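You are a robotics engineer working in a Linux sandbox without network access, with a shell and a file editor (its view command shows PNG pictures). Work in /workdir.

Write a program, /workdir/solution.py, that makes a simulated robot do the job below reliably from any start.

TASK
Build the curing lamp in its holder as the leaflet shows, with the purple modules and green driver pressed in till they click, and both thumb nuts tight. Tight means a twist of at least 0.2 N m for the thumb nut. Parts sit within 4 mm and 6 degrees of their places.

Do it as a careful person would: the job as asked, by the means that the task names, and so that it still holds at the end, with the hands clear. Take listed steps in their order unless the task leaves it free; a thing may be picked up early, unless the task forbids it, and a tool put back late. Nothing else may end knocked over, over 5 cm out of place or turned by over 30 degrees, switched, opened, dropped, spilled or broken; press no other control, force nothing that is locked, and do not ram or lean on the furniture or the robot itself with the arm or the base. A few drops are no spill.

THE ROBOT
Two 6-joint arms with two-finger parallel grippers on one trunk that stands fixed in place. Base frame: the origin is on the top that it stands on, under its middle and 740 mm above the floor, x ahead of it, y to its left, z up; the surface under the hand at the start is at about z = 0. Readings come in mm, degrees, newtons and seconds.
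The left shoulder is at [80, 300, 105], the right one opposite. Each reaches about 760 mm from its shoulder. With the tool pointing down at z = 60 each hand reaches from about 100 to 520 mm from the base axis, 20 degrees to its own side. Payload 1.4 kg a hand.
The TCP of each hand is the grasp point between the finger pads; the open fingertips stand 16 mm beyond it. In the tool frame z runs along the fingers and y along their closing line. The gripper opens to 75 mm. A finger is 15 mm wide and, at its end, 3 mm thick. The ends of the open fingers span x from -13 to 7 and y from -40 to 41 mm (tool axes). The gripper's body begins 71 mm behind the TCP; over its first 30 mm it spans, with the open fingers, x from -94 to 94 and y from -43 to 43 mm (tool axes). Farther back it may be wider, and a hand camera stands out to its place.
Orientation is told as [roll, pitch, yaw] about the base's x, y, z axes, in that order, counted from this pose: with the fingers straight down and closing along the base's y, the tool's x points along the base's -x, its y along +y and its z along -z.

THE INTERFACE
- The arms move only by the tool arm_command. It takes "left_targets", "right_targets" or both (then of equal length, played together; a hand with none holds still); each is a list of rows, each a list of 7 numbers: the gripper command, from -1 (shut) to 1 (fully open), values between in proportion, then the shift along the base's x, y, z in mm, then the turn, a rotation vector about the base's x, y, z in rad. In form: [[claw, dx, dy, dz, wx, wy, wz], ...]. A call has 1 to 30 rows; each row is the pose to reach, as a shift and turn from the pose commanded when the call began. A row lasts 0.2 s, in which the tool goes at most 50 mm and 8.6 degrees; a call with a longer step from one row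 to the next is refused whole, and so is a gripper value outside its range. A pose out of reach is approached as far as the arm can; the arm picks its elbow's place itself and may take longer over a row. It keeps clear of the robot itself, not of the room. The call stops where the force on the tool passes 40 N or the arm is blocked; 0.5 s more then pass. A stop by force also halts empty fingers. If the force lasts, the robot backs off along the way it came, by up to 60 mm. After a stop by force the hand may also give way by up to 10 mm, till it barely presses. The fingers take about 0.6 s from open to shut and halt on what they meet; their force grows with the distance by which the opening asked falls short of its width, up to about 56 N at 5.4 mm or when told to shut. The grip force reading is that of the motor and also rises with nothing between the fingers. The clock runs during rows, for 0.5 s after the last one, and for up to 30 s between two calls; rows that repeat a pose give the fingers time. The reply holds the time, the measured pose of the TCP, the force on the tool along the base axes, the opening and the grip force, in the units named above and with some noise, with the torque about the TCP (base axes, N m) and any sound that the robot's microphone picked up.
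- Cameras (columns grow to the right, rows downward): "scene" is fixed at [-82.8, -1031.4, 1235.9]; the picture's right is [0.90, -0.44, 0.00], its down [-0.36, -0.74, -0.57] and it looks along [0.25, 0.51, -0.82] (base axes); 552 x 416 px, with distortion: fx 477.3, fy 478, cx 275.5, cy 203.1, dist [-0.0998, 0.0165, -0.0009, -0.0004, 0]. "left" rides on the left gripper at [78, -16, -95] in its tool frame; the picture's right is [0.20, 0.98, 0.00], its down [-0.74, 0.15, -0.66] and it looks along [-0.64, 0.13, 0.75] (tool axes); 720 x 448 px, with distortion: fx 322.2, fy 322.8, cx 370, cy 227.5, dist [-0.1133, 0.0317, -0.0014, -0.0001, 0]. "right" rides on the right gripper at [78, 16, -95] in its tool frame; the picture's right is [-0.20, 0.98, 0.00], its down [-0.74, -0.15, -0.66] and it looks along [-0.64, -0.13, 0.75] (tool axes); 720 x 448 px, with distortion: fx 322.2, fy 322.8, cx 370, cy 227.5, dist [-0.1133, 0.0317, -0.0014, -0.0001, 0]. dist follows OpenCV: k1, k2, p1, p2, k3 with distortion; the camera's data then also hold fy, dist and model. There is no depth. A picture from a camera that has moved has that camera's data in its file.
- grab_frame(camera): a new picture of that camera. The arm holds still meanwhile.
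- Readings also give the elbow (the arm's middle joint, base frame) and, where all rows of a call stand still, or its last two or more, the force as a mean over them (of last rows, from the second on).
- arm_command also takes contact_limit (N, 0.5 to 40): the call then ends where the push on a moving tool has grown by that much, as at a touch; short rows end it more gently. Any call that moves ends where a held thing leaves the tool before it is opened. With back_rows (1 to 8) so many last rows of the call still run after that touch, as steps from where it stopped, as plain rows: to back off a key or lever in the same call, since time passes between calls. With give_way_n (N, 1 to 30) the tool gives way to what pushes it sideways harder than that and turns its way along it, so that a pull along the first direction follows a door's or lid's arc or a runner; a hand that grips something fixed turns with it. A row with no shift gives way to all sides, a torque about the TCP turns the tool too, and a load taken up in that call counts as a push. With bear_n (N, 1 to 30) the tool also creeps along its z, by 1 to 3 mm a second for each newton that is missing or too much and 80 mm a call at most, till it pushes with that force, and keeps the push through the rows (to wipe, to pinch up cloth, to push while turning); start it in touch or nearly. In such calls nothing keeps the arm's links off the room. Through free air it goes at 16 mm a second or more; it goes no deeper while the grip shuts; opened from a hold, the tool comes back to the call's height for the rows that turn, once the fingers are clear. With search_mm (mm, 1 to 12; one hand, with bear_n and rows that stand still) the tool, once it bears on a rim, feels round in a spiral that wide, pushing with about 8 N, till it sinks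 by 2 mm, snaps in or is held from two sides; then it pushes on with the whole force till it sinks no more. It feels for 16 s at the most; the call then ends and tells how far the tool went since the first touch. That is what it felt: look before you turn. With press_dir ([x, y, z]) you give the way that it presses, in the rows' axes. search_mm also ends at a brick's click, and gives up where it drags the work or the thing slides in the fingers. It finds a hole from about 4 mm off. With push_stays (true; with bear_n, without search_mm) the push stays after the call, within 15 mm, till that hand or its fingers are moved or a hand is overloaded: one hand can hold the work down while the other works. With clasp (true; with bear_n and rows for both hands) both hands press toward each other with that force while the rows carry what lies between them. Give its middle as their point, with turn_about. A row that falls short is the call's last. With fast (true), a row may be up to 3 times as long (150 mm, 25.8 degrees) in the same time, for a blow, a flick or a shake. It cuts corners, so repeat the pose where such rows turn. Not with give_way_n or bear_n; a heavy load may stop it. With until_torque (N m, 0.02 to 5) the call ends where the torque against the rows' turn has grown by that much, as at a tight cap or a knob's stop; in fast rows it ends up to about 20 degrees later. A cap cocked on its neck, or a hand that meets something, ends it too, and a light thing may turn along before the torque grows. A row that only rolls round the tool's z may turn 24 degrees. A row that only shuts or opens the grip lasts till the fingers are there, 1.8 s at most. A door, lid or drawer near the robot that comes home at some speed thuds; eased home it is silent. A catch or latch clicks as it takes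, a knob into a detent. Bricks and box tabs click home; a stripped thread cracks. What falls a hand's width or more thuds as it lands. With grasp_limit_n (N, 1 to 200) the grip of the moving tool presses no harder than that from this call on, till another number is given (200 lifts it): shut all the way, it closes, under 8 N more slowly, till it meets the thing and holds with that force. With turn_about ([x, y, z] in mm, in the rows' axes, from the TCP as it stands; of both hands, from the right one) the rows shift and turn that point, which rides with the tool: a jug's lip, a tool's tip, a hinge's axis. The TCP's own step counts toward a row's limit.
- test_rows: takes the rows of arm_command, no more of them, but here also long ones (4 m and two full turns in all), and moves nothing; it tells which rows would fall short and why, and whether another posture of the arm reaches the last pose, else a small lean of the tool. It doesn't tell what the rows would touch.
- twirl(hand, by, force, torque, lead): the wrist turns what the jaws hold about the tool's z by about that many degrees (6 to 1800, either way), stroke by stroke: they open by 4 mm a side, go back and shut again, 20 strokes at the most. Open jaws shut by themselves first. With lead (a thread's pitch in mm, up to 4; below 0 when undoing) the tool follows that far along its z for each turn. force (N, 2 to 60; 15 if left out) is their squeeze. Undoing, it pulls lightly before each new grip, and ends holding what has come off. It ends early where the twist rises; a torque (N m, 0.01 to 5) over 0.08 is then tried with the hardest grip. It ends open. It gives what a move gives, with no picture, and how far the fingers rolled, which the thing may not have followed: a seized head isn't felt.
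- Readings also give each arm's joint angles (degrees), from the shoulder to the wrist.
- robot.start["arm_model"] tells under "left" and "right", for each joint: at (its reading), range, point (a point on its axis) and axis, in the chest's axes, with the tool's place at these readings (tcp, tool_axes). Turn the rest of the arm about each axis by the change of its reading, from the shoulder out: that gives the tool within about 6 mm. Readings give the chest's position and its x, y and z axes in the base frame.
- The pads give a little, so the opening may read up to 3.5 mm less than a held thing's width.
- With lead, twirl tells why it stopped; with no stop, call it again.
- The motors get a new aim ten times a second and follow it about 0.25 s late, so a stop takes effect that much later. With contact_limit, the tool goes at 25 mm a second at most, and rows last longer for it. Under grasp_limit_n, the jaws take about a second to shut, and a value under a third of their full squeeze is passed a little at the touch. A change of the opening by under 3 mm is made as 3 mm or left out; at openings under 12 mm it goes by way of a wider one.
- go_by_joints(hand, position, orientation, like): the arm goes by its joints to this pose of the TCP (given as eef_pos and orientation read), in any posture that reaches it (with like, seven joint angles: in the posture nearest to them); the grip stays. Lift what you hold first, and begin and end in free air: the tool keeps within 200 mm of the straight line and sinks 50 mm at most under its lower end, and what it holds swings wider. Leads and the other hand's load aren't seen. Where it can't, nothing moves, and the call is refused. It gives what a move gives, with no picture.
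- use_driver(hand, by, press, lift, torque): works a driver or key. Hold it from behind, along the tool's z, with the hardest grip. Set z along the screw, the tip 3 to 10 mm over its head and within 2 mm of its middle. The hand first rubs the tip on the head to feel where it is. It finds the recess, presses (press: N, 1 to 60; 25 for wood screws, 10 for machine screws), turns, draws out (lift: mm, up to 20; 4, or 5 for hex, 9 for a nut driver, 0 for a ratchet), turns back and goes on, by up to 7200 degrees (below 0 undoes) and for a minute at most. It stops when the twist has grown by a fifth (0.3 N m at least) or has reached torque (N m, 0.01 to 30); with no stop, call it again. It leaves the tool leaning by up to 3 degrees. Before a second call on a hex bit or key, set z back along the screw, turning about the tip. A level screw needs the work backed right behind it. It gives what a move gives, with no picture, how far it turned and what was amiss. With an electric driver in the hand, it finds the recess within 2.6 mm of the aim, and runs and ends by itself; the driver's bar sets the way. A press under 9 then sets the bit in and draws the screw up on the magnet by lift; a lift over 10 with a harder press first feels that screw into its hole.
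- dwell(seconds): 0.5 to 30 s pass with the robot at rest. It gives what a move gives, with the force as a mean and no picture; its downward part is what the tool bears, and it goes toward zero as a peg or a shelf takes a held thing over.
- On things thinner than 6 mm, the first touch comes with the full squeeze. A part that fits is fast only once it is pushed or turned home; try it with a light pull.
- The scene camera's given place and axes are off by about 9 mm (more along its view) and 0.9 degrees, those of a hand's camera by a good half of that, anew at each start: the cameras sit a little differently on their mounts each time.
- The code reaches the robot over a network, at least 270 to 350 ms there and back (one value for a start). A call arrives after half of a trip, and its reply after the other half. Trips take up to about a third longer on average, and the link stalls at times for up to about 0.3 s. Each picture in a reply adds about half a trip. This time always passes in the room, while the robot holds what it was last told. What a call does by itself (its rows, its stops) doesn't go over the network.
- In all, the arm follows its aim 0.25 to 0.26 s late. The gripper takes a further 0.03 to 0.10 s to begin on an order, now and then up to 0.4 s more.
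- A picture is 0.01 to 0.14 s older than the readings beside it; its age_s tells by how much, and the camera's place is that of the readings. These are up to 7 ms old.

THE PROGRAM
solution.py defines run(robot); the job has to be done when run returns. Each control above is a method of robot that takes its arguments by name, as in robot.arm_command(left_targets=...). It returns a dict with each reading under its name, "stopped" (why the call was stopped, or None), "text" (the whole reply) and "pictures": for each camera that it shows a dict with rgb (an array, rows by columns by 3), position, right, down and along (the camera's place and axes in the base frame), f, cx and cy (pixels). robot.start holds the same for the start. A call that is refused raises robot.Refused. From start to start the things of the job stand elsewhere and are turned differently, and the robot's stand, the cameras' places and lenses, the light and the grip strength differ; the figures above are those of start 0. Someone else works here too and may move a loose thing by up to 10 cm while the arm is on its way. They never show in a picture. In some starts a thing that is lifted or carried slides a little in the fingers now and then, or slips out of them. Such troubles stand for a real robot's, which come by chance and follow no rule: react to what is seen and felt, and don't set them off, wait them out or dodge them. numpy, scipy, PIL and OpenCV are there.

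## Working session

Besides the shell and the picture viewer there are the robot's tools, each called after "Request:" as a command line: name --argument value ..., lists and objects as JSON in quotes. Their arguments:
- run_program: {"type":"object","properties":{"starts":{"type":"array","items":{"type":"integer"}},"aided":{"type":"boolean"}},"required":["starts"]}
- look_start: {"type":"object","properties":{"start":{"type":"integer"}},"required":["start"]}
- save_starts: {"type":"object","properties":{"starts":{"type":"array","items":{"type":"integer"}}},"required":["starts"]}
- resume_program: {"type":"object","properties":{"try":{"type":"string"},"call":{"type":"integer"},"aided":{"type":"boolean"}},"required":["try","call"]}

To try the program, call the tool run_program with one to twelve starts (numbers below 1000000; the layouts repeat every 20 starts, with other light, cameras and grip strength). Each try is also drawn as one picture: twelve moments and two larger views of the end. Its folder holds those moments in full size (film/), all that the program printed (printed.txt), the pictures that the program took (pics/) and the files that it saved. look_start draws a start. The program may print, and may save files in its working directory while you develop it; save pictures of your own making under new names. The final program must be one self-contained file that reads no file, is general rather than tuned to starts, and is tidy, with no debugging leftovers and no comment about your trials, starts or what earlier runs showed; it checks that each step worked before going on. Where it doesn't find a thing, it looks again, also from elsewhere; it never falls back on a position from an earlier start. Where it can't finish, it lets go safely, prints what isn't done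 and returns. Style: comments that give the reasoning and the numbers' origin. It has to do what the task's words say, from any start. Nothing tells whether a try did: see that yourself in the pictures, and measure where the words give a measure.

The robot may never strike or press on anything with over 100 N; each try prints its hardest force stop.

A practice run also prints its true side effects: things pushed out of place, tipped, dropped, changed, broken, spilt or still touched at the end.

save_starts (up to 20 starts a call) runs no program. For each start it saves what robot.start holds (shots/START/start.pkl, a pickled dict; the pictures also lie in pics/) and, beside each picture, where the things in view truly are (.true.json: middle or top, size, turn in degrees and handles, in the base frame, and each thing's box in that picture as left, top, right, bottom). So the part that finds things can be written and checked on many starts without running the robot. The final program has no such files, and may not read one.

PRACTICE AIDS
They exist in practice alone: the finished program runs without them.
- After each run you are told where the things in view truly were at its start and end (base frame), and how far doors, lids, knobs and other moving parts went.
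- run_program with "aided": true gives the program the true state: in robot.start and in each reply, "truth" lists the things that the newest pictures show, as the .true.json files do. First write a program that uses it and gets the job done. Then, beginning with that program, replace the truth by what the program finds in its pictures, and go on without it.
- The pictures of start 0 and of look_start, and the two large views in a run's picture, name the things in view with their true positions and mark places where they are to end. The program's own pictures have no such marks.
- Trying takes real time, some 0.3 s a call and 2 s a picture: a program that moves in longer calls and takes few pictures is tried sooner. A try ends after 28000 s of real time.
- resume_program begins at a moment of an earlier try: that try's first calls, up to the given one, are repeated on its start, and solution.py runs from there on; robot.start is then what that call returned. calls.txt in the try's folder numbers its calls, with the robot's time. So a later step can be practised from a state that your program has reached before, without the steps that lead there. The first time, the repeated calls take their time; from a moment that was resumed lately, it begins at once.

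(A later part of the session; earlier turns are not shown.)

View /workdir/v/a.png

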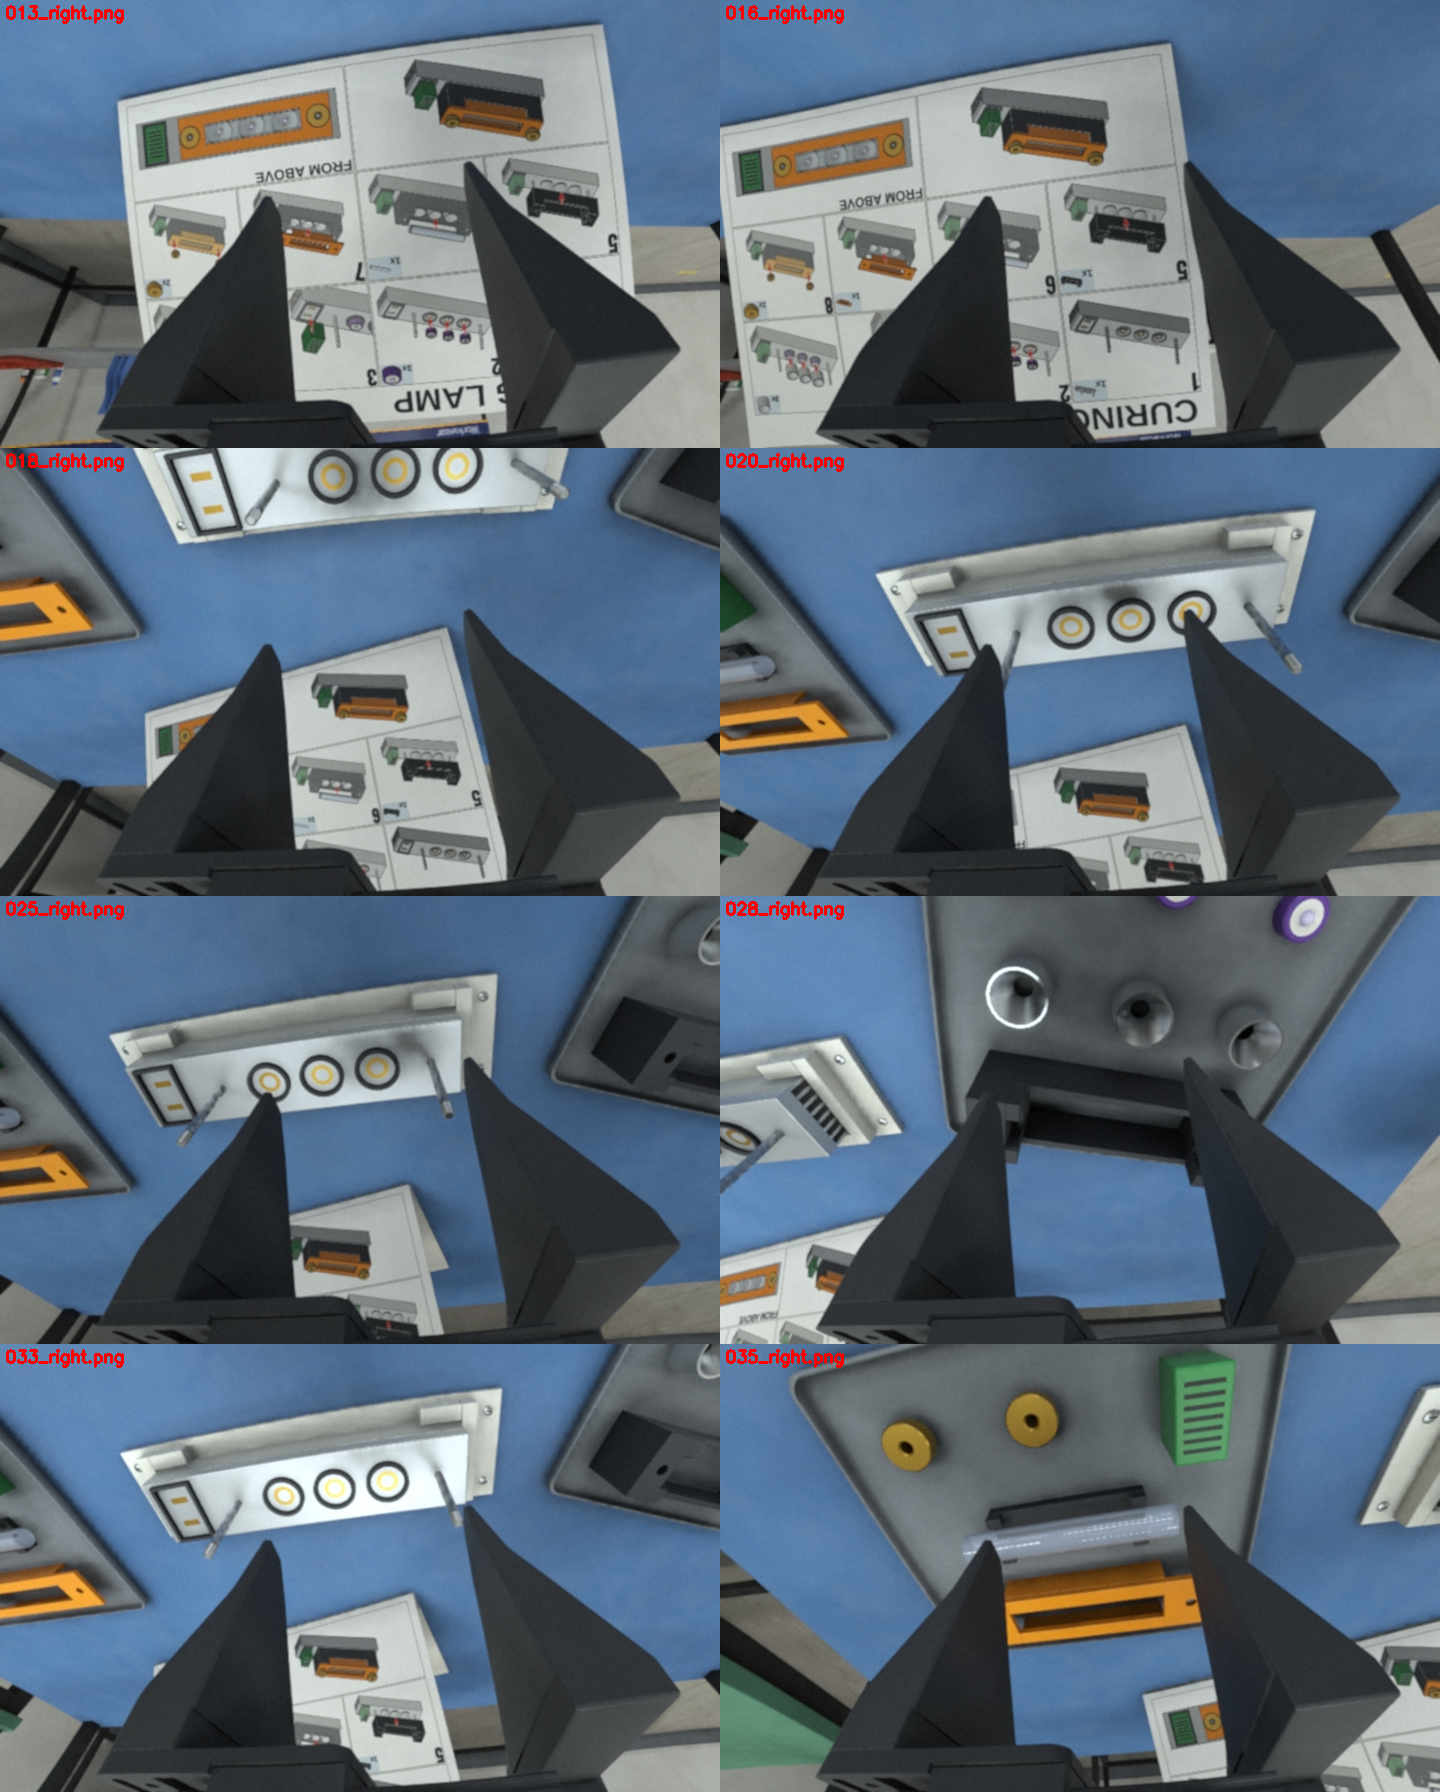

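```bash
cd /workdir; cat > kin0.py <<'EOF'
import numpy as np, pickle, re, ast
from scipy.spatial.transform import Rotation as Rot
D=np.diag([-1.,1,-1])
class Kin:
    def __init__(s,m,chest):
        idx=[i for i,a in enumerate(m['axis']) if np.linalg.norm(a)>.5]
        s.idx=idx
        s.q0=np.array(m['at'])[idx]; s.lim=np.array(m['range'])[idx]
        s.pt=np.array(m['point'])[idx]+chest; s.ax=np.array(m['axis'])[idx]; s.ax/=np.linalg.norm(s.ax,axis=1)[:,None]
        s.p0=np.array(m['tcp'])+chest; s.R0=Rot.from_matrix(np.array(m['tool_axes']).T).as_matrix()
    def fk(s,q,jac=False):
        R=np.eye(3);t=np.zeros(3);P=[];A=[]
        for i in range(6):
            P.append(R@s.pt[i]+t);A.append(R@s.ax[i])
            Ri=Rot.from_rotvec(s.ax[i]*np.radians(q[i]-s.q0[i])).as_matrix()
            t=t+R@(s.pt[i]-Ri@s.pt[i]);R=R@Ri
        p=R@s.p0+t;Rt=R@s.R0
        if not jac: return p,Rt
        A=np.array(A);P=np.array(P)
        return p,Rt,np.vstack([np.cross(A,p-P).T,A.T])
    def ik(s,p,R,q=None):
        q=(s.q0 if q is None else q).copy()
        W=np.array([1,1,1,200,200,200.])
        for it in range(60):
            pp,RR,J=s.fk(q,True)
            e=np.r_[p-pp,Rot.from_matrix(R@RR.T).as_rotvec()]*W
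            if np.linalg.norm(e)<.05: return q,True
            J=J*W[:,None]
            dq=np.degrees(np.linalg.solve(J.T@J+25*np.eye(6),J.T@e))
            q+=dq*min(1,20/np.abs(dq).max())
        return q,False
if __name__=='__main__':
    d=pickle.load(open('shots/0/start.pkl','rb'))
    k=Kin(d['arm_model']['right'],np.array([0,0,105.]))
    t=open('runs/003_start0/printed.txt').read()
    for blk in t.split('GO ')[1:]:
        g=lambda n: np.array(ast.literal_eval(re.search(n+r': (\[.*?\])',blk).group(1)))
        q=g('right_joint angles')[k.idx]
        p,R=k.fk(q)
        Rm=Rot.from_euler('xyz',g('right_orientation'),degrees=True).as_matrix()@D
        print(np.round(p-g('right_eef_pos'),1),np.round(np.degrees(Rot.from_matrix(R@Rm.T).as_rotvec()),2))
    print('max z for radius r (rows) and outward lean (cols 0,5,10,15,20,30)')
    for r in range(120,680,20):
        out=[]
        for lean in (0,5,10,15,20,30):
            R=Rot.from_euler('y',-lean,degrees=True).as_matrix()@D
            best=None;q=None
            for z in range(0,400,5):
                q,ok=k.ik(np.array([60+r,-300,z]),R,q)
                if ok and np.all(q>k.lim[:,0]) and np.all(q<k.lim[:,1]): best=z
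                elif best is not None: break
                if not ok: q=None
            out.append(best)
        print(r,out)
EOF
python3 kin0.py; python3 -c "
import pickle
for s in range(0,20,3):
    d=pickle.load(open(f'shots/{s}/start.pkl','rb'))
    print(d['arm_model']['right']['point'],d['arm_model']['right']['tcp'], d['pictures']['right']['cx'],d['pictures']['right']['dist'],d['pictures']['left']['cx'])
"
```

```text
[-0.  -0.1  0.5] [ 0.08 -0.1   0.01]
[0.4 0.1 0.2] [-0.   -0.11  0.01]
[ 0.3 -0.   0.1] [ 0.07 -0.01 -0.09]
[ 0.5  0.  -0.1] [ 0.04 -0.02  0.02]
[ 0.1 -0.3 -0.1] [-0.05  0.06 -0.08]
[ 0.1  0.1 -0.1] [-0.01 -0.03  0.04]
[ 0.1 -0.1 -0.1] [ 0.   -0.   -0.06]
[-0.1 -0.2  0.1] [-0.02 -0.06  0.02]
[-0.1 -0.3 -0.1] [-0.   -0.    0.01]
[ 0.1  0.3 -0.3] [ 0.05 -0.01  0.  ]
[0.2 0.1 0.2] [ 0.03 -0.02  0.05]
[ 0.2 -0.2 -0. ] [-0.03 -0.02  0.01]
[-0.2  0.  -0.5] [-0.06  0.01  0.1 ]
[ 0.4 -0.1 -0. ] [ 0.02 -0.12  0.01]
[-0.1  0.4 -0. ] [-0.02 -0.02  0.11]
[ 0.1 -0.2  0.5] [-0.13 -0.03  0.01]
max z for radius r (rows) and outward lean (cols 0,5,10,15,20,30)
120 [155, 170, 180, 195, 210, 240]
140 [165, 175, 190, 205, 220, 260]
160 [170, 185, 200, 215, 230, 270]
180 [175, 190, 205, 225, 240, 280]
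200 [175, 195, 210, 230, 245, 290]
220 [180, 195, 215, 235, 255, 295]
240 [175, 195, 215, 235, 255, 300]
260 [175, 195, 215, 235, 260, 305]
280 [170, 195, 215, 235, 260, 305]
300 [165, 190, 210, 235, 255, 305]
320 [160, 185, 205, 230, 255, 305]
340 [150, 175, 200, 225, 250, 300]
360 [140, 165, 195, 220, 245, 295]
380 [125, 155, 185, 210, 235, 290]
400 [110, 140, 170, 200, 225, 280]
420 [90, 125, 155, 185, 215, 270]
440 [65, 105, 140, 170, 200, 260]
460 [30, 75, 115, 150, 185, 245]
480 [None, 40, 85, 125, 160, 225]
500 [None, None, 45, 95, 135, 200]
520 [None, None, None, 50, 100, 175]
540 [None, None, None, None, 55, 145]
560 [None, None, None, None, None, 110]
580 [None, None, None, None, None, 70]
600 [None, None, None, None, None, 10]
620 [None, None, None, None, None, None]
640 [None, None, None, None, None, None]
660 [None, None, None, None, None, None]
[[60.0, -300.0, -40.9], [80.0, -299.8, 0.0], [80.0, -299.8, 0.0], [196.7, -299.0, 236.8], [448.3, -297.2, 254.6], [485.8, -296.9, 179.6], [445.4, -297.1, 145.4]] [397.9, -296.6, 15.6] 370.0 [-1.133e-01  3.170e-02 -1.400e-03 -1.000e-04  0.000e+00] 370.0
[[60.0, -300.0, -40.9], [80.0, -299.8, 0.0], [80.0, -299.8, 0.0], [196.8, -298.9, 236.8], [448.4, -296.9, 254.4], [485.6, -296.6, 179.3], [445.1, -296.6, 145.2]] [397.1, -295.9, 15.6] 370.0 [-1.133e-01  3.170e-02 -1.400e-03 -1.000e-04  0.000e+00] 370.0
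[[60.0, -300.0, -40.9], [80.0, -299.8, 0.0], [80.0, -299.8, 0.0], [196.5, -299.1, 236.9], [447.6, -297.4, 261.4], [485.7, -297.2, 186.7], [445.5, -297.3, 152.1]] [399.0, -296.5, 22.0] 370.0 [-1.133e-01  3.170e-02 -1.400e-03 -1.000e-04  0.000e+00] 370.0
[[60.0, -300.0, -40.9], [80.0, -299.8, 0.0], [80.0, -299.8, 0.0], [196.9, -298.9, 236.7], [448.5, -296.9, 254.4], [485.8, -296.6, 179.3], [445.3, -296.8, 145.2]] [397.5, -296.0, 15.5] 370.0 [-1.133e-01  3.170e-02 -1.400e-03 -1.000e-04  0.000e+00] 370.0
[[60.0, -300.0, -40.9], [80.0, -299.8, 0.0], [80.0, -299.8, 0.0], [196.2, -299.0, 237.1], [447.4, -297.2, 259.9], [485.0, -296.9, 185.0], [444.6, -297.0, 150.7]] [397.3, -296.0, 20.8] 370.0 [-1.133e-01  3.170e-02 -1.400e-03 -1.000e-04  0.000e+00] 370.0
[[60.0, -300.0, -40.9], [80.0, -299.8, 0.0], [80.0, -299.8, 0.0], [196.1, -298.8, 237.2], [447.3, -296.8, 259.8], [484.8, -296.5, 184.8], [444.4, -296.6, 150.6]] [397.1, -295.7, 20.8] 370.0 [-1.133e-01  3.170e-02 -1.400e-03 -1.000e-04  0.000e+00] 370.0
[[60.0, -300.0, -40.9], [80.0, -299.8, 0.0], [80.0, -299.8, 0.0], [196.5, -299.1, 237.0], [448.1, -297.4, 254.5], [485.4, -297.2, 179.4], [444.9, -297.3, 145.2]] [397.2, -296.6, 15.5] 370.0 [-1.133e-01  3.170e-02 -1.400e-03 -1.000e-04  0.000e+00] 370.0
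```

```bash
cd /workdir; mkdir -p src; sed -n '1,/^if __name__/p' kin0.py | head -n -1 > src/kin0.py
cat > src/explib.py <<'EOF'
class Ex:
    """exploration helper: tracks the commanded pose"""
    def __init__(s,robot):
        s.robot=robot; s.r=robot.start; s.log=[]
        s.kin={h:Kin(robot.start['arm_model'][h],np.array([0,0,105.])) for h in('left','right')}
        s.cmd={h:s.pose(h) for h in s.kin}; s.grip={h:1.0 for h in s.kin}
        s.log.append(('start',dict(robot.start)))
    def pose(s,h):
        return np.array(s.r[h+'_eef_pos']),Rot.from_euler('xyz',s.r[h+'_orientation'],degrees=True).as_matrix()@D
    def q(s,h): return np.array(s.r[h+'_joint angles'])[s.kin[h].idx]
    def ok(s,h,p,R):
        k=s.kin[h]; q,ok=k.ik(np.array(p,float),R,s.q(h))
        return ok and np.all(q>k.lim[:,0]+1) and np.all(q<k.lim[:,1]-1)
    def rows(s,h,rows,**kw):
        rows=[[float(x) for x in q] for q in rows]
        r=s.robot.arm_command(**{h+'_targets':rows},**kw); s.r=r
        p,R=s.cmd[h]; s.cmd[h]=(p+rows[-1][1:4],Rot.from_rotvec(rows[-1][4:]).as_matrix()@R)
        s.log.append(('move',h,rows,kw,s.cmd[h],dict(r)))
        if r['stopped'] or 'out of reach' in r['text']: print('!!',r['stopped'],[l for l in r['text'].split('\n') if 'reach' in l])
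        return r
    def go(s,h,p,R,hold=2,v=35,**kw):
        p0,R0=s.cmd[h]; d=np.array(p)-p0; w=Rot.from_matrix(R@R0.T).as_rotvec()
        n=int(max(np.linalg.norm(d)/v,np.degrees(np.linalg.norm(w))/7))+1
        if n>27:
            s.go(h,p0+d/2,Rot.from_rotvec(w/2).as_matrix()@R0,0,v,**kw); return s.go(h,p,R,hold,v,**kw)
        rows=[[s.grip[h],*(d*(i+1)/n),*(w*(i+1)/n)] for i in range(n)]
        return s.rows(h,rows+[rows[-1]]*hold,**kw)
    def look(s,c,tag=''):
        r=s.robot.grab_frame(camera=c); s.log.append(('pic',c,tag,dict(s.r),r['pictures'][c],r.get('truth'))); return r['pictures'][c]
    def save(s): pickle.dump(s.log,open('log.pkl','wb'))
def ori(yaw,lean=0,roll=0):
    return Rot.from_euler('xyz',[roll,-lean,yaw],degrees=True).as_matrix()@D
EOF
cat > src/e1.py <<'EOF'
def run(robot):
    e=Ex(robot); h='right'
    e.go(h,[390,-300,145],ori(0,3))
    e.go(h,[300,-300,160],ori(0,0))
    # staircases to see the dead band
    for ax in range(6):
        for sg in [1]*8+[-1]*14+[1]*6:
            row=[1.0]+[0.0]*6; row[1+ax]=sg*(1.0 if ax<3 else np.radians(0.4))
            e.rows(h,[row,row,row])
    e.go(h,[320,-280,150],ori(0,0),hold=0)
    for i in range(5):
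        e.r=robot.dwell(seconds=2); e.log.append(('dwell',dict(e.r)))
    # views of the base
    views=[([300,-300,165],0,0),([340,-300,150],0,0),([330,-240,150],0,0),([330,-380,150],0,0),([330,-300,150],30,0),([320,-260,150],60,0),
      ([310,-220,150],90,0),([310,-280,150],90,0),([310,-330,150],90,0),([310,-280,150],45,0),([310,-300,150],0,0),([310,-300,150],-45,0),([310,-300,150],-90,0),([310,-380,150],-90,0),([310,-250,150],-90,0),
      ([310,-300,160],-45,0),([300,-300,160],0,0),([250,-300,150],0,10),([230,-300,120],0,20),([210,-300,100],0,30),([210,-220,100],0,30),([210,-380,100],0,30),([230,-300,150],0,10),([380,-300,170],0,10),([300,-300,165],0,0)]
    for p,yaw,lean in views:
        if not e.ok(h,p,ori(yaw,lean)): print('skip',p,yaw,lean); continue
        e.go(h,p,ori(yaw,lean)); e.look(h,'base')
    # finger views over the plain table
    e.go(h,[200,-450,150],ori(-30,0))
    for g in (1,0.5,0,-0.4,-1):
        e.grip[h]=g; e.go(h,[200,-450,150],ori(-30,0),hold=5); e.look(h,'grip'); print(g,e.r['right_grip_width'])
    e.look('scene')
    e.save()
EOF
cat src/kin0.py src/explib.py src/e1.py > solution.py
```

```text
(no output)
```

Request:
run_program --starts '[0,3]'

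```text
start 0: the program ran to its end; ended at 341 s after 238 calls; force stops 0; side effects: none; picture: runs/004_start0/film.png
truly, at the start (base frame, mm): reflector middle [297.0, 132.0, 18.0], turned -109.0 degrees; reflector middle [275.0, 66.0, 18.0], turned -109.0 degrees; reflector middle [252.0, -1.0, 18.0], turned -109.0 degrees; lamp housing middle [345.0, 42.0, 32.0], turned -109.0 degrees; rod lens middle [322.0, -670.0, 22.0], turned 1.0 degrees; glare hood middle [393.0, -669.0, 16.0], turned -89.0 degrees; light module middle [234.0, 154.0, 11.0], turned -109.0 degrees; light module middle [211.0, 87.0, 11.0], turned -109.0 degrees; light module middle [189.0, 21.0, 11.0], turned -109.0 degrees; thumb nut middle [252.0, -677.0, 12.0], turned -89.0 degrees; thumb nut middle [254.0, -747.0, 12.0], turned -89.0 degrees; driver block middle [255.0, -597.0, 22.0], turned -89.0 degrees; finned lamp base middle [310.0, -300.0, 60.0], turned -90.0 degrees; leaflet middle [618.0, -400.0, 133.0], turned -76.0 degrees; kitting tray middle [282.0, 63.0, 7.0], turned -109.0 degrees; lens cradle middle [322.0, -670.0, 12.0], turned -89.0 degrees
truly, at the end (base frame, mm): reflector middle [297.0, 132.0, 18.0], turned -109.0 degrees; reflector middle [275.0, 66.0, 18.0], turned -109.0 degrees; lamp housing middle [345.0, 42.0, 32.0], turned -109.0 degrees; rod lens middle [322.0, -670.0, 22.0], turned 1.0 degrees; glare hood middle [393.0, -669.0, 16.0], turned -89.0 degrees; light module middle [234.0, 154.0, 11.0], turned -109.0 degrees; thumb nut middle [252.0, -677.0, 12.0], turned -89.0 degrees; thumb nut middle [254.0, -747.0, 12.0], turned -89.0 degrees; driver block middle [255.0, -597.0, 22.0], turned -89.0 degrees; finned lamp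 base middle [310.0, -300.0, 60.0], turned -90.0 degrees; kitting tray middle [282.0, 63.0, 7.0], turned -109.0 degrees; lens cradle middle [322.0, -670.0, 12.0], turned -89.0 degrees; kitting tray middle [327.0, -670.0, 7.0], turned -89.0 degrees; leaflet middle [618.0, -400.0, 133.0], turned -76.0 degrees
!! None ["right hand out of reach, approached as far as the arm can: row 2 (row 2: the arm would meet the robot's body; short by 16.0 mm and 6.0 degrees)"]
!! None ["right hand out of reach, approached as far as the arm can: row 3 (row 3: the arm would meet the robot's body; short by 18.0 mm and 0.0 degrees)"]
!! None ['right hand out of reach, approached as far as the arm can: row 5 (row 5: joint 4 at its end (1 is at the shoulder); short by 7.0 mm and 0.0 degrees)']
!! None ['right hand out of reach, approached as far as the arm can: row 2 (row 2: joint 4 at its end (1 is at the shoulder); short by 25.0 mm and 4.0 degrees)']
1 75.0
0.5 56.1
0 38.0
-0.4 23.1
-1 0.0

start 3: the program ran to its end; ended at 339 s after 238 calls; force stops 0; side effects: none; picture: runs/004_start3/film.png
truly, at the start (base frame, mm): reflector middle [266.0, 125.0, 18.0], turned -71.0 degrees; reflector middle [288.0, 58.0, 18.0], turned -71.0 degrees; reflector middle [310.0, -8.0, 18.0], turned -71.0 degrees; lamp housing middle [358.0, 82.0, 32.0], turned -71.0 degrees; rod lens middle [272.0, -625.0, 22.0], turned -23.0 degrees; glare hood middle [337.0, -653.0, 16.0], turned -113.0 degrees; light module middle [202.0, 104.0, 11.0], turned -71.0 degrees; light module middle [225.0, 37.0, 11.0], turned -71.0 degrees; light module middle [247.0, -29.0, 11.0], turned -71.0 degrees; thumb nut middle [205.0, -602.0, 12.0], turned -113.0 degrees; thumb nut middle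 [178.0, -667.0, 12.0], turned -113.0 degrees; driver block middle [241.0, -531.0, 22.0], turned -113.0 degrees; finned lamp base middle [310.0, -300.0, 60.0], turned -90.0 degrees; leaflet middle [615.0, -311.0, 133.0], turned -79.0 degrees; kitting tray middle [296.0, 61.0, 7.0], turned -71.0 degrees; lens cradle middle [272.0, -625.0, 12.0], turned -113.0 degrees
truly, at the end (base frame, mm): reflector middle [266.0, 125.0, 18.0], turned -71.0 degrees; reflector middle [288.0, 58.0, 18.0], turned -71.0 degrees; reflector middle [310.0, -8.0, 18.0], turned -71.0 degrees; lamp housing middle [358.0, 82.0, 32.0], turned -71.0 degrees; rod lens middle [272.0, -625.0, 22.0], turned -23.0 degrees; glare hood middle [337.0, -653.0, 16.0], turned -113.0 degrees; light module middle [202.0, 104.0, 11.0], turned -71.0 degrees; light module middle [225.0, 37.0, 11.0], turned -71.0 degrees; light module middle [247.0, -29.0, 11.0], turned -71.0 degrees; thumb nut middle [205.0, -602.0, 12.0], turned -113.0 degrees; thumb nut middle [178.0, -667.0, 12.0], turned -113.0 degrees; driver block middle [241.0, -531.0, 22.0], turned -113.0 degrees; finned lamp base middle [310.0, -300.0, 60.0], turned -90.0 degrees; kitting tray middle [296.0, 61.0, 7.0], turned -71.0 degrees; lens cradle middle [272.0, -625.0, 12.0], turned -113.0 degrees; kitting tray middle [276.0, -627.0, 7.0], turned -113.0 degrees
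!! None ["right hand out of reach, approached as far as the arm can: row 2 (row 2: the arm would meet the robot's body; short by 17.0 mm and 6.0 degrees)"]
!! None ["right hand out of reach, approached as far as the arm can: row 3 (row 3: the arm would meet the robot's body; short by 16.0 mm and 0.0 degrees)"]
!! None ['right hand out of reach, approached as far as the arm can: row 5 (row 5: joint 4 at its end (1 is at the shoulder); short by 11.0 mm and 0.0 degrees)']
!! None ['right hand out of reach, approached as far as the arm can: row 2 (row 2: joint 4 at its end (1 is at the shoulder); short by 26.0 mm and 4.0 degrees)']
1 75.1
0.5 56.1
0 38.1
-0.4 23.1
-1 0.0
```

```bash
cd /workdir; cat > a1.py <<'EOF'
import pickle,numpy as np,sys
from kin0 import *
for run in ['runs/004_start0']:
    L=pickle.load(open(run+'/log.pkl','rb'))
    k=Kin(L[0][1]['arm_model']['right'],np.array([0,0,105.]))
    np.set_printoptions(precision=2,suppress=True,linewidth=200)
    prev=None
    for i,l in enumerate(L[1:178]):
        if l[0]=='move':
            r=l[5]; p,R=l[4]
            qm=np.array(r['right_joint angles'])[k.idx]
            qc,_=k.ik(p,R,qm)
            if i<90 or i%2==0 or i>168: print(i,np.round(p-[300,-300,160],0),np.array(r['right_eef_pos'])-[300,-300,160],r['right_orientation'],'dq',np.round(qc-qm,1),r.get('right_mean force'))
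        elif l[0]=='dwell': print(l[1]['right_eef_pos'],l[1]['right_orientation'],l[1].get('right_mean force'))
EOF
python3 a1.py
```

```text
0 [ 90.   0. -15.] [ 91.2   1.  -17.2] [0.2, -2.5, 0.1] dq [-0.1 -0.7  0.5 -0.2  0.2  0. ] [4.03, 0.75, 1.66]
1 [0. 0. 0.] [ 2.2 -1.2  0.9] [0.1, -0.3, 0.0] dq [ 0.3 -0.3  0.6 -0.1  0.1  0.3] [2.81, 0.54, 1.25]
2 [1. 0. 0.] [ 2.3 -1.   0.8] [0.1, -0.3, 0.0] dq [ 0.2 -0.1  0.4  0.1  0.1  0.3] [1.59, 0.25, 1.01]
3 [2. 0. 0.] [ 2.3 -0.8  0.7] [0.1, -0.3, 0.1] dq [0.2 0.1 0.1 0.1 0.1 0.3] [0.05, 0.45, 0.32]
4 [3. 0. 0.] [ 2.3 -0.5  0.8] [0.1, -0.3, 0.1] dq [ 0.1  0.3 -0.1  0.1  0.1  0.3] [-1.81, -0.08, -1.41]
5 [4. 0. 0.] [ 2.5 -0.2  0.7] [0.1, -0.3, 0.2] dq [ 0.1  0.6 -0.3  0.1  0.1  0.2] [-0.97, -0.04, -0.04]
6 [5. 0. 0.] [ 2.6 -0.3  0.3] [0.1, -0.2, 0.1] dq [ 0.1  0.7 -0.6  0.1  0.1  0.2] [-3.42, 0.08, -2.03]
7 [6. 0. 0.] [3.9 0.  0.2] [0.1, -0.1, 0.2] dq [-0.   0.6 -0.5  0.1  0.1  0.2] [-2.73, -0.44, -1.65]
8 [7. 0. 0.] [ 4.5  0.  -0.4] [0.1, 0.0, 0.1] dq [-0.   0.5 -0.7  0.1  0.1  0.2] [-4.07, -0.04, -2.73]
9 [8. 0. 0.] [ 5.5 -0.5 -0.5] [0.1, 0.0, 0.1] dq [ 0.1  0.5 -0.7  0.2  0.1  0.2] [-3.07, -0.26, -2.19]
10 [7. 0. 0.] [ 5.5 -0.2 -0.4] [0.1, 0.0, 0.1] dq [ 0.1  0.3 -0.5  0.1  0.1  0.2] [-1.02, -0.24, -0.58]
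11 [6. 0. 0.] [ 5.5 -0.2 -0.4] [0.1, -0.1, 0.1] dq [ 0.1  0.1 -0.2  0.1  0.1  0.2] [-0.34, -0.04, 0.26]
12 [5. 0. 0.] [ 5.4 -0.3 -0.3] [0.1, -0.1, 0.1] dq [ 0.1 -0.1  0.   0.1  0.1  0.2] [1.57, -0.27, 0.88]
13 [4. 0. 0.] [ 4.9  0.  -0.9] [0.1, 0.1, 0.1] dq [ 0.1 -0.2  0.1  0.1  0.1  0.2] [3.36, 0.02, 1.82]
14 [3. 0. 0.] [ 4.7  0.  -0.5] [0.1, 0.0, 0.1] dq [ 0.1 -0.4  0.3  0.1  0.1  0.2] [3.12, 0.55, 1.56]
15 [2. 0. 0.] [ 3.8 -0.3 -0.5] [0.1, 0.1, 0.1] dq [ 0.1 -0.4  0.3  0.1  0.1  0.2] [3.57, 0.08, 1.87]
16 [1. 0. 0.] [ 2.  -0.2 -1.3] [0.1, 0.3, 0.1] dq [ 0.1 -0.4  0.1  0.1  0.1  0.2] [3.18, 0.09, 1.59]
17 [0. 0. 0.] [ 0.9 -0.3 -0.9] [0.1, 0.2, 0.1] dq [ 0.1 -0.3  0.1  0.   0.1  0.2] [2.99, -0.18, 1.66]
18 [-1.  0.  0.] [-0.6 -0.4 -1.5] [0.1, 0.3, 0.1] dq [ 0.1 -0.3 -0.1  0.   0.1  0.2] [3.18, -0.18, 1.7]
19 [-2.  0.  0.] [-0.7 -0.2 -1.5] [0.1, 0.3, 0.1] dq [ 0.1 -0.5  0.1  0.   0.1  0.2] [2.25, -0.33, 1.11]
20 [-3.  0.  0.] [-2.  -0.2 -0.7] [0.1, 0.2, 0.1] dq [ 0.1 -0.4  0.2  0.   0.1  0.2] [2.05, -0.19, 0.93]
21 [-4.  0.  0.] [-2.1 -0.5 -0.6] [0.1, 0.2, 0.1] dq [ 0.2 -0.5  0.4 -0.   0.1  0.2] [2.71, 0.08, 0.94]
22 [-5.  0.  0.] [-3.8 -0.5 -0.7] [0.1, 0.2, 0.1] dq [ 0.1 -0.4  0.2 -0.   0.1  0.2] [3.56, 0.26, 1.82]
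23 [-6.  0.  0.] [-5.6 -0.5 -0.7] [0.1, 0.2, 0.1] dq [ 0.1 -0.3  0.1 -0.   0.1  0.2] [3.46, -0.09, 1.85]
24 [-5.  0.  0.] [-5.6 -0.4 -0.7] [0.1, 0.2, 0.1] dq [ 0.1 -0.1 -0.2 -0.   0.1  0.2] [0.32, -0.05, -0.12]
25 [-4.  0.  0.] [-5.6 -0.2 -0.8] [0.1, 0.2, 0.1] dq [ 0.1  0.1 -0.4  0.   0.1  0.2] [-0.94, -0.06, -0.94]
26 [-3.  0.  0.] [-5.5 -0.5 -0.8] [0.1, 0.2, 0.1] dq [ 0.1  0.3 -0.5  0.   0.1  0.2] [-2.42, -0.01, -1.65]
27 [-2.  0.  0.] [-4.4 -0.2 -0.2] [0.1, 0.0, 0.1] dq [ 0.1  0.4 -0.6  0.   0.1  0.2] [-2.99, -0.11, -2.11]
28 [-1.  0.  0.] [-1.9 -0.3  0.4] [0.1, -0.1, 0.1] dq [ 0.1  0.3 -0.2  0.   0.1  0.2] [-3.31, 0.07, -2.3]
29 [0. 0. 0.] [-1.6 -0.3  0.1] [0.1, -0.1, 0.1] dq [ 0.1  0.4 -0.4  0.   0.1  0.2] [-3.18, -0.41, -2.06]
30 [0. 1. 0.] [-1.1  0.4 -0.2] [0.1, 0.0, 0.1] dq [ 0.2  0.2 -0.3  0.   0.1  0.3] [-3.58, -0.38, -2.18]
31 [0. 2. 0.] [-1.   0.9 -0.2] [0.1, 0.0, 0.1] dq [ 0.3  0.2 -0.3  0.   0.1  0.4] [-1.57, -0.56, -0.98]
32 [0. 3. 0.] [-1.   2.5 -0.1] [0.1, 0.0, 0.1] dq [ 0.2  0.3 -0.3  0.   0.1  0.3] [-0.78, -0.49, -0.29]
33 [0. 4. 0.] [-0.9  3.4  0. ] [0.1, 0.0, 0.1] dq [ 0.2  0.3 -0.3  0.   0.1  0.3] [-0.05, -0.7, -0.12]
34 [0. 5. 0.] [-0.8  3.7  0. ] [0.1, 0.0, 0.1] dq [ 0.3  0.2 -0.2  0.   0.1  0.4] [-2.48, -0.64, -1.68]
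35 [0. 6. 0.] [-1.1  5.  -0.1] [0.1, 0.0, 0.1] dq [ 0.2  0.3 -0.2  0.   0.1  0.3] [-1.24, -0.54, -1.22]
36 [0. 7. 0.] [-0.9  5.8 -0.1] [0.1, 0.0, 0.1] dq [ 0.3  0.2 -0.2  0.   0.1  0.4] [-1.63, -0.63, -0.87]
37 [0. 8. 0.] [-1.1  7.  -0.2] [0.1, 0.0, 0.1] dq [ 0.3  0.2 -0.2  0.   0.1  0.4] [-1.67, -1.14, -1.06]
38 [0. 7. 0.] [-1.1  6.7 -0.1] [0.1, 0.0, 0.1] dq [ 0.1  0.2 -0.2  0.   0.1  0.2] [-1.36, -0.19, -0.71]
39 [0. 6. 0.] [-0.9  6.1  0.1] [0.1, 0.0, 0.0] dq [ 0.   0.2 -0.2  0.   0.1  0. ] [-0.27, 0.31, -0.26]
40 [0. 5. 0.] [-0.9  5.7  0.1] [0.1, -0.1, -0.1] dq [-0.1  0.2 -0.2  0.   0.1 -0.2] [-1.04, 0.6, -0.54]
41 [0. 4. 0.] [-0.6  5.  -0.2] [0.1, -0.1, 0.0] dq [-0.1  0.2 -0.2  0.   0.1 -0.2] [-1.88, 1.02, -1.22]
42 [0. 3. 0.] [-0.9  4.4  0.1] [0.1, -0.1, 0.0] dq [-0.2  0.2 -0.2  0.   0.1 -0.2] [-1.46, 0.74, -1.35]
43 [0. 2. 0.] [-0.6  3.3  0. ] [0.1, -0.1, 0.0] dq [-0.2  0.2 -0.2  0.   0.1 -0.3] [-1.34, 0.74, -0.85]
44 [0. 1. 0.] [-0.8  1.9  0.1] [0.1, -0.1, 0.0] dq [-0.1  0.2 -0.2  0.   0.1 -0.1] [-0.66, 0.54, 0.07]
45 [0. 0. 0.] [-0.6  1.2  0. ] [0.1, -0.1, 0.0] dq [-0.2  0.2 -0.1  0.   0.1 -0.2] [-2.21, 0.53, -1.22]
46 [ 0. -1.  0.] [-0.6  1.1  0. ] [0.1, -0.1, 0.0] dq [-0.3  0.2 -0.1  0.   0.1 -0.4] [-0.46, 0.98, 0.05]
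47 [ 0. -2.  0.] [-0.7 -0.6  0.1] [0.1, -0.1, 0.0] dq [-0.2  0.2 -0.1  0.   0.1 -0.2] [0.33, 0.77, 0.15]
48 [ 0. -3.  0.] [-0.5 -1.7  0. ] [0.1, -0.1, -0.1] dq [-0.2  0.2 -0.1  0.   0.1 -0.2] [-0.04, 0.44, -0.02]
49 [ 0. -4.  0.] [-0.5 -3.1 -0.1] [0.1, -0.1, 0.0] dq [-0.1  0.2 -0.1  0.1  0.1 -0.2] [0.25, 1.15, 0.52]
50 [ 0. -5.  0.] [-0.6 -4.4  0.1] [0.1, -0.1, -0.1] dq [-0.1  0.2 -0.1  0.   0.1 -0.1] [-0.2, 0.76, -0.5]
51 [ 0. -6.  0.] [-0.6 -4.7  0.1] [0.1, -0.1, 0.0] dq [-0.2  0.2 -0.1  0.   0.1 -0.2] [-0.84, 0.73, -0.66]
52 [ 0. -5.  0.] [-0.6 -4.4  0.1] [0.1, -0.1, 0.0] dq [-0.1  0.2 -0.1  0.   0.1 -0.1] [0.7, -0.22, -0.22]
53 [ 0. -4.  0.] [-0.6 -4.3  0.1] [0.1, -0.1, 0.0] dq [ 0.1  0.2 -0.1  0.   0.1  0.1] [0.19, 0.18, -0.14]
54 [ 0. -3.  0.] [-0.5 -3.4  0.1] [0.1, -0.1, 0.1] dq [ 0.1  0.2 -0.1  0.   0.1  0.3] [-1.01, -0.32, -0.5]
55 [ 0. -2.  0.] [-0.5 -3.4  0.1] [0.1, -0.1, 0.1] dq [ 0.3  0.2 -0.1  0.   0.1  0.5] [-0.68, -0.48, -0.04]
56 [ 0. -1.  0.] [-0.4 -2.8  0. ] [0.1, -0.1, 0.1] dq [ 0.4  0.2 -0.1  0.   0.1  0.5] [-1.65, -0.69, -0.57]
57 [0. 0. 0.] [-0.6 -1.6  0.2] [0.1, -0.1, 0.1] dq [ 0.4  0.2 -0.1  0.   0.1  0.5] [-1.26, -0.9, -0.68]
58 [0. 0. 1.] [-0.8 -1.6  0.3] [0.1, 0.0, 0.1] dq [ 0.4  0.2 -0.4  0.3  0.1  0.5] [-1.09, -0.64, -1.61]
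59 [0. 0. 2.] [-1.3 -0.9  0.6] [0.1, 0.1, 0.1] dq [ 0.2  0.2 -0.6  0.3  0.1  0.3] [-2.34, -0.25, -2.67]
60 [0. 0. 3.] [-1.5 -0.8  0.7] [0.1, 0.1, 0.1] dq [ 0.2  0.3 -0.8  0.4  0.1  0.3] [-0.83, -0.58, -1.37]
61 [0. 0. 4.] [-1.3 -0.9  2.4] [0.1, 0.0, 0.1] dq [ 0.2  0.3 -0.7  0.4  0.1  0.3] [-2.03, -0.2, -2.05]
62 [0. 0. 5.] [-1.3 -0.8  2.4] [0.1, 0.0, 0.1] dq [ 0.2  0.3 -0.9  0.6  0.1  0.3] [-1.79, -0.52, -1.69]
63 [0. 0. 6.] [-1.6 -1.   3.3] [0.1, 0.1, 0.1] dq [ 0.3  0.4 -1.   0.5  0.1  0.3] [-1.73, -0.27, -2.08]
64 [0. 0. 7.] [-1.1 -0.8  5.7] [0.1, -0.1, 0.1] dq [ 0.2  0.4 -0.7  0.5  0.1  0.3] [-2.69, -0.51, -2.53]
65 [0. 0. 8.] [-1.2 -0.6  6.1] [0.1, -0.1, 0.1] dq [ 0.2  0.4 -0.8  0.6  0.1  0.3] [-2.46, -0.6, -2.33]
66 [0. 0. 7.] [-1.1 -0.6  6.1] [0.1, -0.1, 0.1] dq [ 0.2  0.4 -0.5  0.4  0.1  0.3] [-1.05, -0.9, -1.18]
67 [0. 0. 6.] [-0.9 -0.5  6.1] [0.1, -0.2, 0.1] dq [ 0.2  0.4 -0.3  0.1  0.1  0.3] [-0.81, -0.22, -0.31]
68 [0. 0. 5.] [-0.8 -0.5  6. ] [0.1, -0.2, 0.1] dq [ 0.2  0.3 -0.  -0.   0.1  0.3] [-0.2, -0.52, 0.73]
69 [0. 0. 4.] [-0.3 -0.8  6.2] [0.1, -0.3, 0.1] dq [ 0.2  0.3  0.1 -0.1  0.1  0.3] [1.22, -0.12, 1.58]
70 [0. 0. 3.] [-0.9 -0.7  4.1] [0.1, -0.1, 0.1] dq [ 0.2  0.3  0.  -0.1  0.1  0.3] [1.84, -0.49, 1.65]
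71 [0. 0. 2.] [-0.2 -0.7  3.7] [0.1, -0.3, 0.1] dq [ 0.2  0.2  0.2 -0.2  0.1  0.3] [0.2, -0.52, 0.94]
72 [0. 0. 1.] [ 0.2 -0.5  2.8] [0.1, -0.3, 0.1] dq [ 0.1  0.2  0.3 -0.1  0.1  0.2] [0.96, -0.5, 1.83]
73 [0. 0. 0.] [ 0.2 -0.2  2. ] [0.1, -0.4, 0.1] dq [ 0.1  0.2  0.4 -0.2  0.1  0.2] [0.77, -0.71, 1.89]
74 [ 0.  0. -1.] [ 0.2 -0.8  0.3] [0.1, -0.2, 0.0] dq [ 0.2  0.1  0.2 -0.1  0.1  0.2] [0.58, -0.44, 1.95]
75 [ 0.  0. -2.] [ 0.4 -0.5 -0.4] [0.1, -0.3, 0.1] dq [ 0.1  0.1  0.3 -0.1  0.1  0.2] [0.88, -0.6, 1.17]
76 [ 0.  0. -3.] [ 0.4 -0.5 -0.4] [0.1, -0.2, 0.1] dq [ 0.1  0.1  0.6 -0.3  0.1  0.2] [0.56, -0.33, 1.46]
77 [ 0.  0. -4.] [ 0.7 -0.8 -1.9] [0.1, -0.3, 0.0] dq [ 0.2  0.1  0.5 -0.3  0.1  0.2] [1.16, -0.23, 1.7]
78 [ 0.  0. -5.] [-0.3 -0.6 -3.9] [0.1, 0.0, 0.1] dq [ 0.1  0.   0.3 -0.2  0.1  0.2] [1.52, -0.21, 1.65]
79 [ 0.  0. -6.] [ 0.1 -0.7 -5.6] [0.1, -0.1, 0.0] dq [ 0.2  0.   0.1 -0.   0.1  0.2] [1.47, -0.14, 1.97]
80 [ 0.  0. -5.] [-0.1 -0.3 -5.5] [0.1, 0.0, 0.0] dq [ 0.1  0.  -0.1  0.1  0.1  0.1] [-0.32, -0.05, -0.34]
81 [ 0.  0. -4.] [-0.7 -0.4 -5.1] [0.1, 0.1, 0.0] dq [ 0.1  0.1 -0.4  0.2  0.1  0.1] [-1.42, -0.41, -1.85]
82 [ 0.  0. -3.] [-0.6 -0.4 -5.1] [0.1, 0.1, 0.0] dq [ 0.1  0.1 -0.6  0.4  0.1  0.1] [-1.07, -0.31, -1.29]
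83 [ 0.  0. -2.] [-1.  -0.3 -4.2] [0.1, 0.2, 0.0] dq [ 0.1  0.1 -0.7  0.4  0.1  0.1] [-0.5, -0.14, -1.29]
84 [ 0.  0. -1.] [-0.6 -0.6 -3. ] [0.1, 0.0, 0.0] dq [ 0.2  0.1 -0.6  0.4  0.1  0.1] [-2.01, 0.09, -2.63]
85 [0. 0. 0.] [-0.7 -0.1 -1.7] [0.1, 0.0, 0.0] dq [ 0.1  0.2 -0.5  0.3  0.1  0.1] [-1.65, -0.26, -1.76]
86 [0. 0. 0.] [-0.6 -0.4 -1.7] [0.4, 0.0, -0.1] dq [ 0.1  0.2 -0.5  0.3 -0.  -0. ] [-0.18, 0.14, -0.77]
87 [0. 0. 0.] [-0.6 -0.4 -1.6] [0.4, 0.0, -0.1] dq [-0.2  0.2 -0.5  0.3 -0.4 -0.3] [-0.71, 0.25, -1.01]
88 [0. 0. 0.] [-0.8  0.2 -0.5] [0.9, 0.1, -0.2] dq [-0.1  0.1 -0.2  0.  -0.3 -0.3] [0.07, 0.9, -0.48]
89 [0. 0. 0.] [-0.8  0.2 -0.5] [0.9, 0.1, -0.2] dq [-0.3  0.1 -0.2  0.1 -0.7 -0.5] [0.14, 0.58, -0.54]
90 [0. 0. 0.] [-1.2 -0.6 -0.3] [1.8, 0.2, 0.2] dq [-0.1  0.1 -0.2 -0.  -0.2  0.1] [-2.72, 0.6, -1.87]
92 [0. 0. 0.] [-0.9 -0.1 -0.2] [2.3, 0.1, 0.1] dq [-0.3  0.1 -0.1 -0.  -0.5 -0.2] [-0.48, 0.47, 0.24]
94 [0. 0. 0.] [-0.9 -0.2 -0.1] [3.1, 0.1, 0.1] dq [ 0.2  0.1 -0.1 -0.   0.3  0.3] [0.44, -0.35, 0.17]
96 [0. 0. 0.] [-0.7 -0.1 -0.3] [2.3, 0.1, 0.2] dq [ 0.2 -0.  -0.1 -0.   0.3  0.4] [-0.56, -1.09, -0.2]
98 [0. 0. 0.] [-0.8 -0.1 -0.3] [1.5, 0.1, 0.3] dq [ 0.1  0.1 -0.1 -0.1  0.3  0.5] [-0.5, -0.62, -0.82]
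100 [0. 0. 0.] [-0.8 -0.7 -0.2] [0.7, 0.1, -0.1] dq [ 0.4  0.1 -0.1 -0.1  0.3  0.3] [0.96, -0.39, -0.03]
102 [0. 0. 0.] [-0.6  0.4 -0.2] [-0.1, 0.1, 0.1] dq [ 0.1  0.1 -0.1 -0.1  0.3  0.2] [-1.35, -0.75, -1.35]
104 [0. 0. 0.] [-0.6  0.3 -0.1] [-0.9, 0.1, 0.3] dq [ 0.1  0.1 -0.1 -0.1  0.3  0.4] [-0.44, -0.61, -0.45]
106 [0. 0. 0.] [-0.7 -0.4  0. ] [-1.7, 0.1, 0.0] dq [ 0.3  0.1 -0.1 -0.   0.3  0.3] [-2.02, -0.88, -1.33]
108 [0. 0. 0.] [-0.6 -0.8  0. ] [-2.0, 0.0, 0.1] dq [ 0.2  0.1 -0.1 -0.  -0.   0.3] [-1.11, -0.41, -0.47]
110 [0. 0. 0.] [-0.4 -0.6  0. ] [-1.5, 0.0, -0.1] dq [-0.   0.1 -0.1  0.  -0.3 -0.1] [-0.59, -0.04, -0.56]
112 [0. 0. 0.] [-0.6 -0.3  0. ] [-1.0, 0.1, -0.1] dq [-0.3  0.1 -0.1 -0.1 -0.6 -0.4] [-0.26, 0.67, -0.29]
114 [0. 0. 0.] [-1.3 -0.3 -0.8] [-0.1, 0.6, -0.1] dq [-0.   0.1 -0.3 -0.  -0.1 -0.1] [-2.94, 0.39, -1.86]
116 [0. 0. 0.] [-1.3 -0.3 -0.5] [-0.1, 1.0, -0.1] dq [-0.   0.4 -0.5  0.3 -0.1 -0.1] [-3.63, 0.44, -2.35]
118 [0. 0. 0.] [-1.  -0.4 -0.4] [-0.1, 1.6, -0.1] dq [-0.   0.6 -0.6  0.5 -0.1 -0.1] [-3.31, 0.46, -1.89]
120 [0. 0. 0.] [-0.8 -0.3 -0.9] [-0.1, 2.8, 0.0] dq [-0.   0.2 -0.5  0.2 -0.1  0. ] [-1.82, 0.47, -1.44]
122 [0. 0. 0.] [-0.4 -0.2 -0.4] [-0.1, 3.1, 0.0] dq [-0.  -0.1  0.  -0.1 -0.1  0. ] [-2.4, 0.27, -1.47]
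124 [0. 0. 0.] [ 1.   0.  -0.8] [0.0, 2.4, 0.0] dq [-0.  -0.6  0.4 -0.2 -0.   0.1] [2.98, 0.49, 1.02]
126 [0. 0. 0.] [ 0.5 -0.1 -0.4] [0.0, 1.6, 0.1] dq [-0.  -0.5  0.5 -0.3 -0.   0.1] [3.68, 0.34, 1.75]
128 [0. 0. 0.] [-0.7  0.  -0.6] [0.0, 0.9, 0.1] dq [-0.  -0.4  0.2 -0.3 -0.   0.1] [2.73, 0.37, 1.72]
130 [0. 0. 0.] [-0.2  0.1  0.1] [0.0, 0.2, 0.1] dq [-0.  -0.5  0.4 -0.5 -0.   0.1] [2.09, 0.55, 1.42]
132 [0. 0. 0.] [ 0.1  0.1 -0.6] [0.1, -0.4, 0.1] dq [-0.  -0.7  0.5 -0.5  0.1  0.1] [2.43, -0.25, 1.32]
134 [0. 0. 0.] [ 0.3 -0.3 -0.1] [0.1, -1.7, 0.0] dq [ 0.1 -0.3  0.2 -0.2  0.1  0.1] [2.07, 0.53, 1.14]
136 [0. 0. 0.] [-0.2 -0.2 -0.4] [0.0, -1.7, 0.0] dq [ 0.1 -0.2  0.1 -0.2 -0.   0.1] [-0.61, 0.02, -0.67]
138 [0. 0. 0.] [-1.3 -0.1 -0.2] [0.1, -1.3, 0.1] dq [-0.   0.3 -0.4  0.2  0.1  0.1] [-3.1, 0.14, -2.36]
140 [0. 0. 0.] [-1.5  0.   0.5] [0.1, -0.5, 0.0] dq [-0.   0.4 -0.3 -0.   0.1  0. ] [-3.34, -0.05, -2.06]
142 [0. 0. 0.] [-1.1 -0.2  0. ] [0.0, -0.1, 0.4] dq [-0.   0.3 -0.3  0.  -0.  -0. ] [-0.69, 0.09, -0.51]
144 [0. 0. 0.] [-1.1 -0.4  0. ] [0.0, -0.1, 0.8] dq [ 0.1  0.3 -0.3  0.  -0.  -0.3] [0.15, -0.23, 0.14]
146 [0. 0. 0.] [-0.9 -0.4  0. ] [0.0, -0.1, 1.4] dq [ 0.1  0.3 -0.3  0.  -0.  -0.4] [-0.03, -0.54, -0.12]
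148 [0. 0. 0.] [-0.7 -0.8  0. ] [0.0, -0.1, 2.5] dq [ 0.1  0.3 -0.2  0.  -0.  -0.2] [-1.66, -0.42, -1.27]
150 [0. 0. 0.] [-0.7 -0.7  0. ] [0.0, -0.1, 2.5] dq [ 0.1  0.3 -0.2  0.  -0.  -0.2] [-1.67, -0.08, -1.33]
152 [0. 0. 0.] [-0.6 -0.6  0.1] [0.0, -0.1, 2.0] dq [ 0.1  0.3 -0.2  0.  -0.   0. ] [-2.12, -0.47, -1.58]
154 [0. 0. 0.] [-0.5 -0.5  0.1] [0.0, -0.1, 1.7] dq [-0.   0.3 -0.2  0.  -0.   0.5] [-2.17, -0.02, -1.13]
156 [0. 0. 0.] [-0.8 -0.3  0.3] [0.0, -0.1, 0.7] dq [-0.   0.3 -0.2  0.  -0.   0.3] [-2.71, -0.2, -1.82]
158 [0. 0. 0.] [-0.6 -0.3  0.3] [0.0, -0.1, 0.0] dq [-0.1  0.2 -0.1  0.  -0.   0.3] [-1.16, 0.57, -0.48]
160 [0. 0. 0.] [-0.6  0.5  0.4] [0.0, -0.1, -0.7] dq [-0.2  0.2 -0.1  0.  -0.   0.3] [-0.81, -0.05, -0.75]
162 [0. 0. 0.] [-0.5  0.6  0.4] [0.0, -0.1, -1.3] dq [-0.2  0.2 -0.1  0.  -0.   0.5] [-1.0, 0.21, -0.73]
164 [0. 0. 0.] [-0.5  1.1  0.2] [0.0, -0.1, -1.8] dq [-0.3  0.2 -0.1  0.  -0.  -0. ] [-1.15, 0.26, -0.67]
166 [0. 0. 0.] [-0.4  1.1  0.3] [0.0, -0.1, -1.5] dq [-0.2  0.2 -0.1  0.  -0.  -0.5] [-1.0, 0.26, -0.78]
168 [0. 0. 0.] [-0.4  0.3  0.1] [0.0, -0.2, -0.6] dq [-0.1  0.2 -0.1  0.  -0.  -0.3] [-0.52, 0.43, -0.1]
169 [0. 0. 0.] [-0.2 -0.1  0.1] [0.0, -0.2, -0.3] dq [-0.   0.2 -0.1  0.  -0.  -0.3] [0.64, 0.65, 0.49]
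170 [ 20.  20. -10.] [ 16.2  19.  -10.5] [0.0, 0.3, -0.2] dq [ 0.2  0.6 -0.8 -0.  -0.  -0. ] None
[316.4, -280.9, 149.5] [0.0, 0.3, -0.1] [-2.39, -0.84, -1.62]
[316.5, -280.8, 149.6] [0.0, 0.2, -0.1] [-2.49, -0.8, -1.62]
[316.6, -280.8, 149.7] [0.0, 0.2, -0.1] [-2.15, -0.76, -1.47]
[316.7, -280.7, 149.8] [0.0, 0.2, -0.1] [-2.26, -0.64, -1.37]
[317.1, -280.5, 149.7] [0.0, 0.2, -0.1] [-2.17, -0.74, -1.09]
176 [0. 0. 5.] [2.8 1.  3.9] [0.0, -0.4, -0.2] dq [-0.2 -0.2 -0.   0.6 -0.  -0.4] [3.64, 0.52, 2.1]
```

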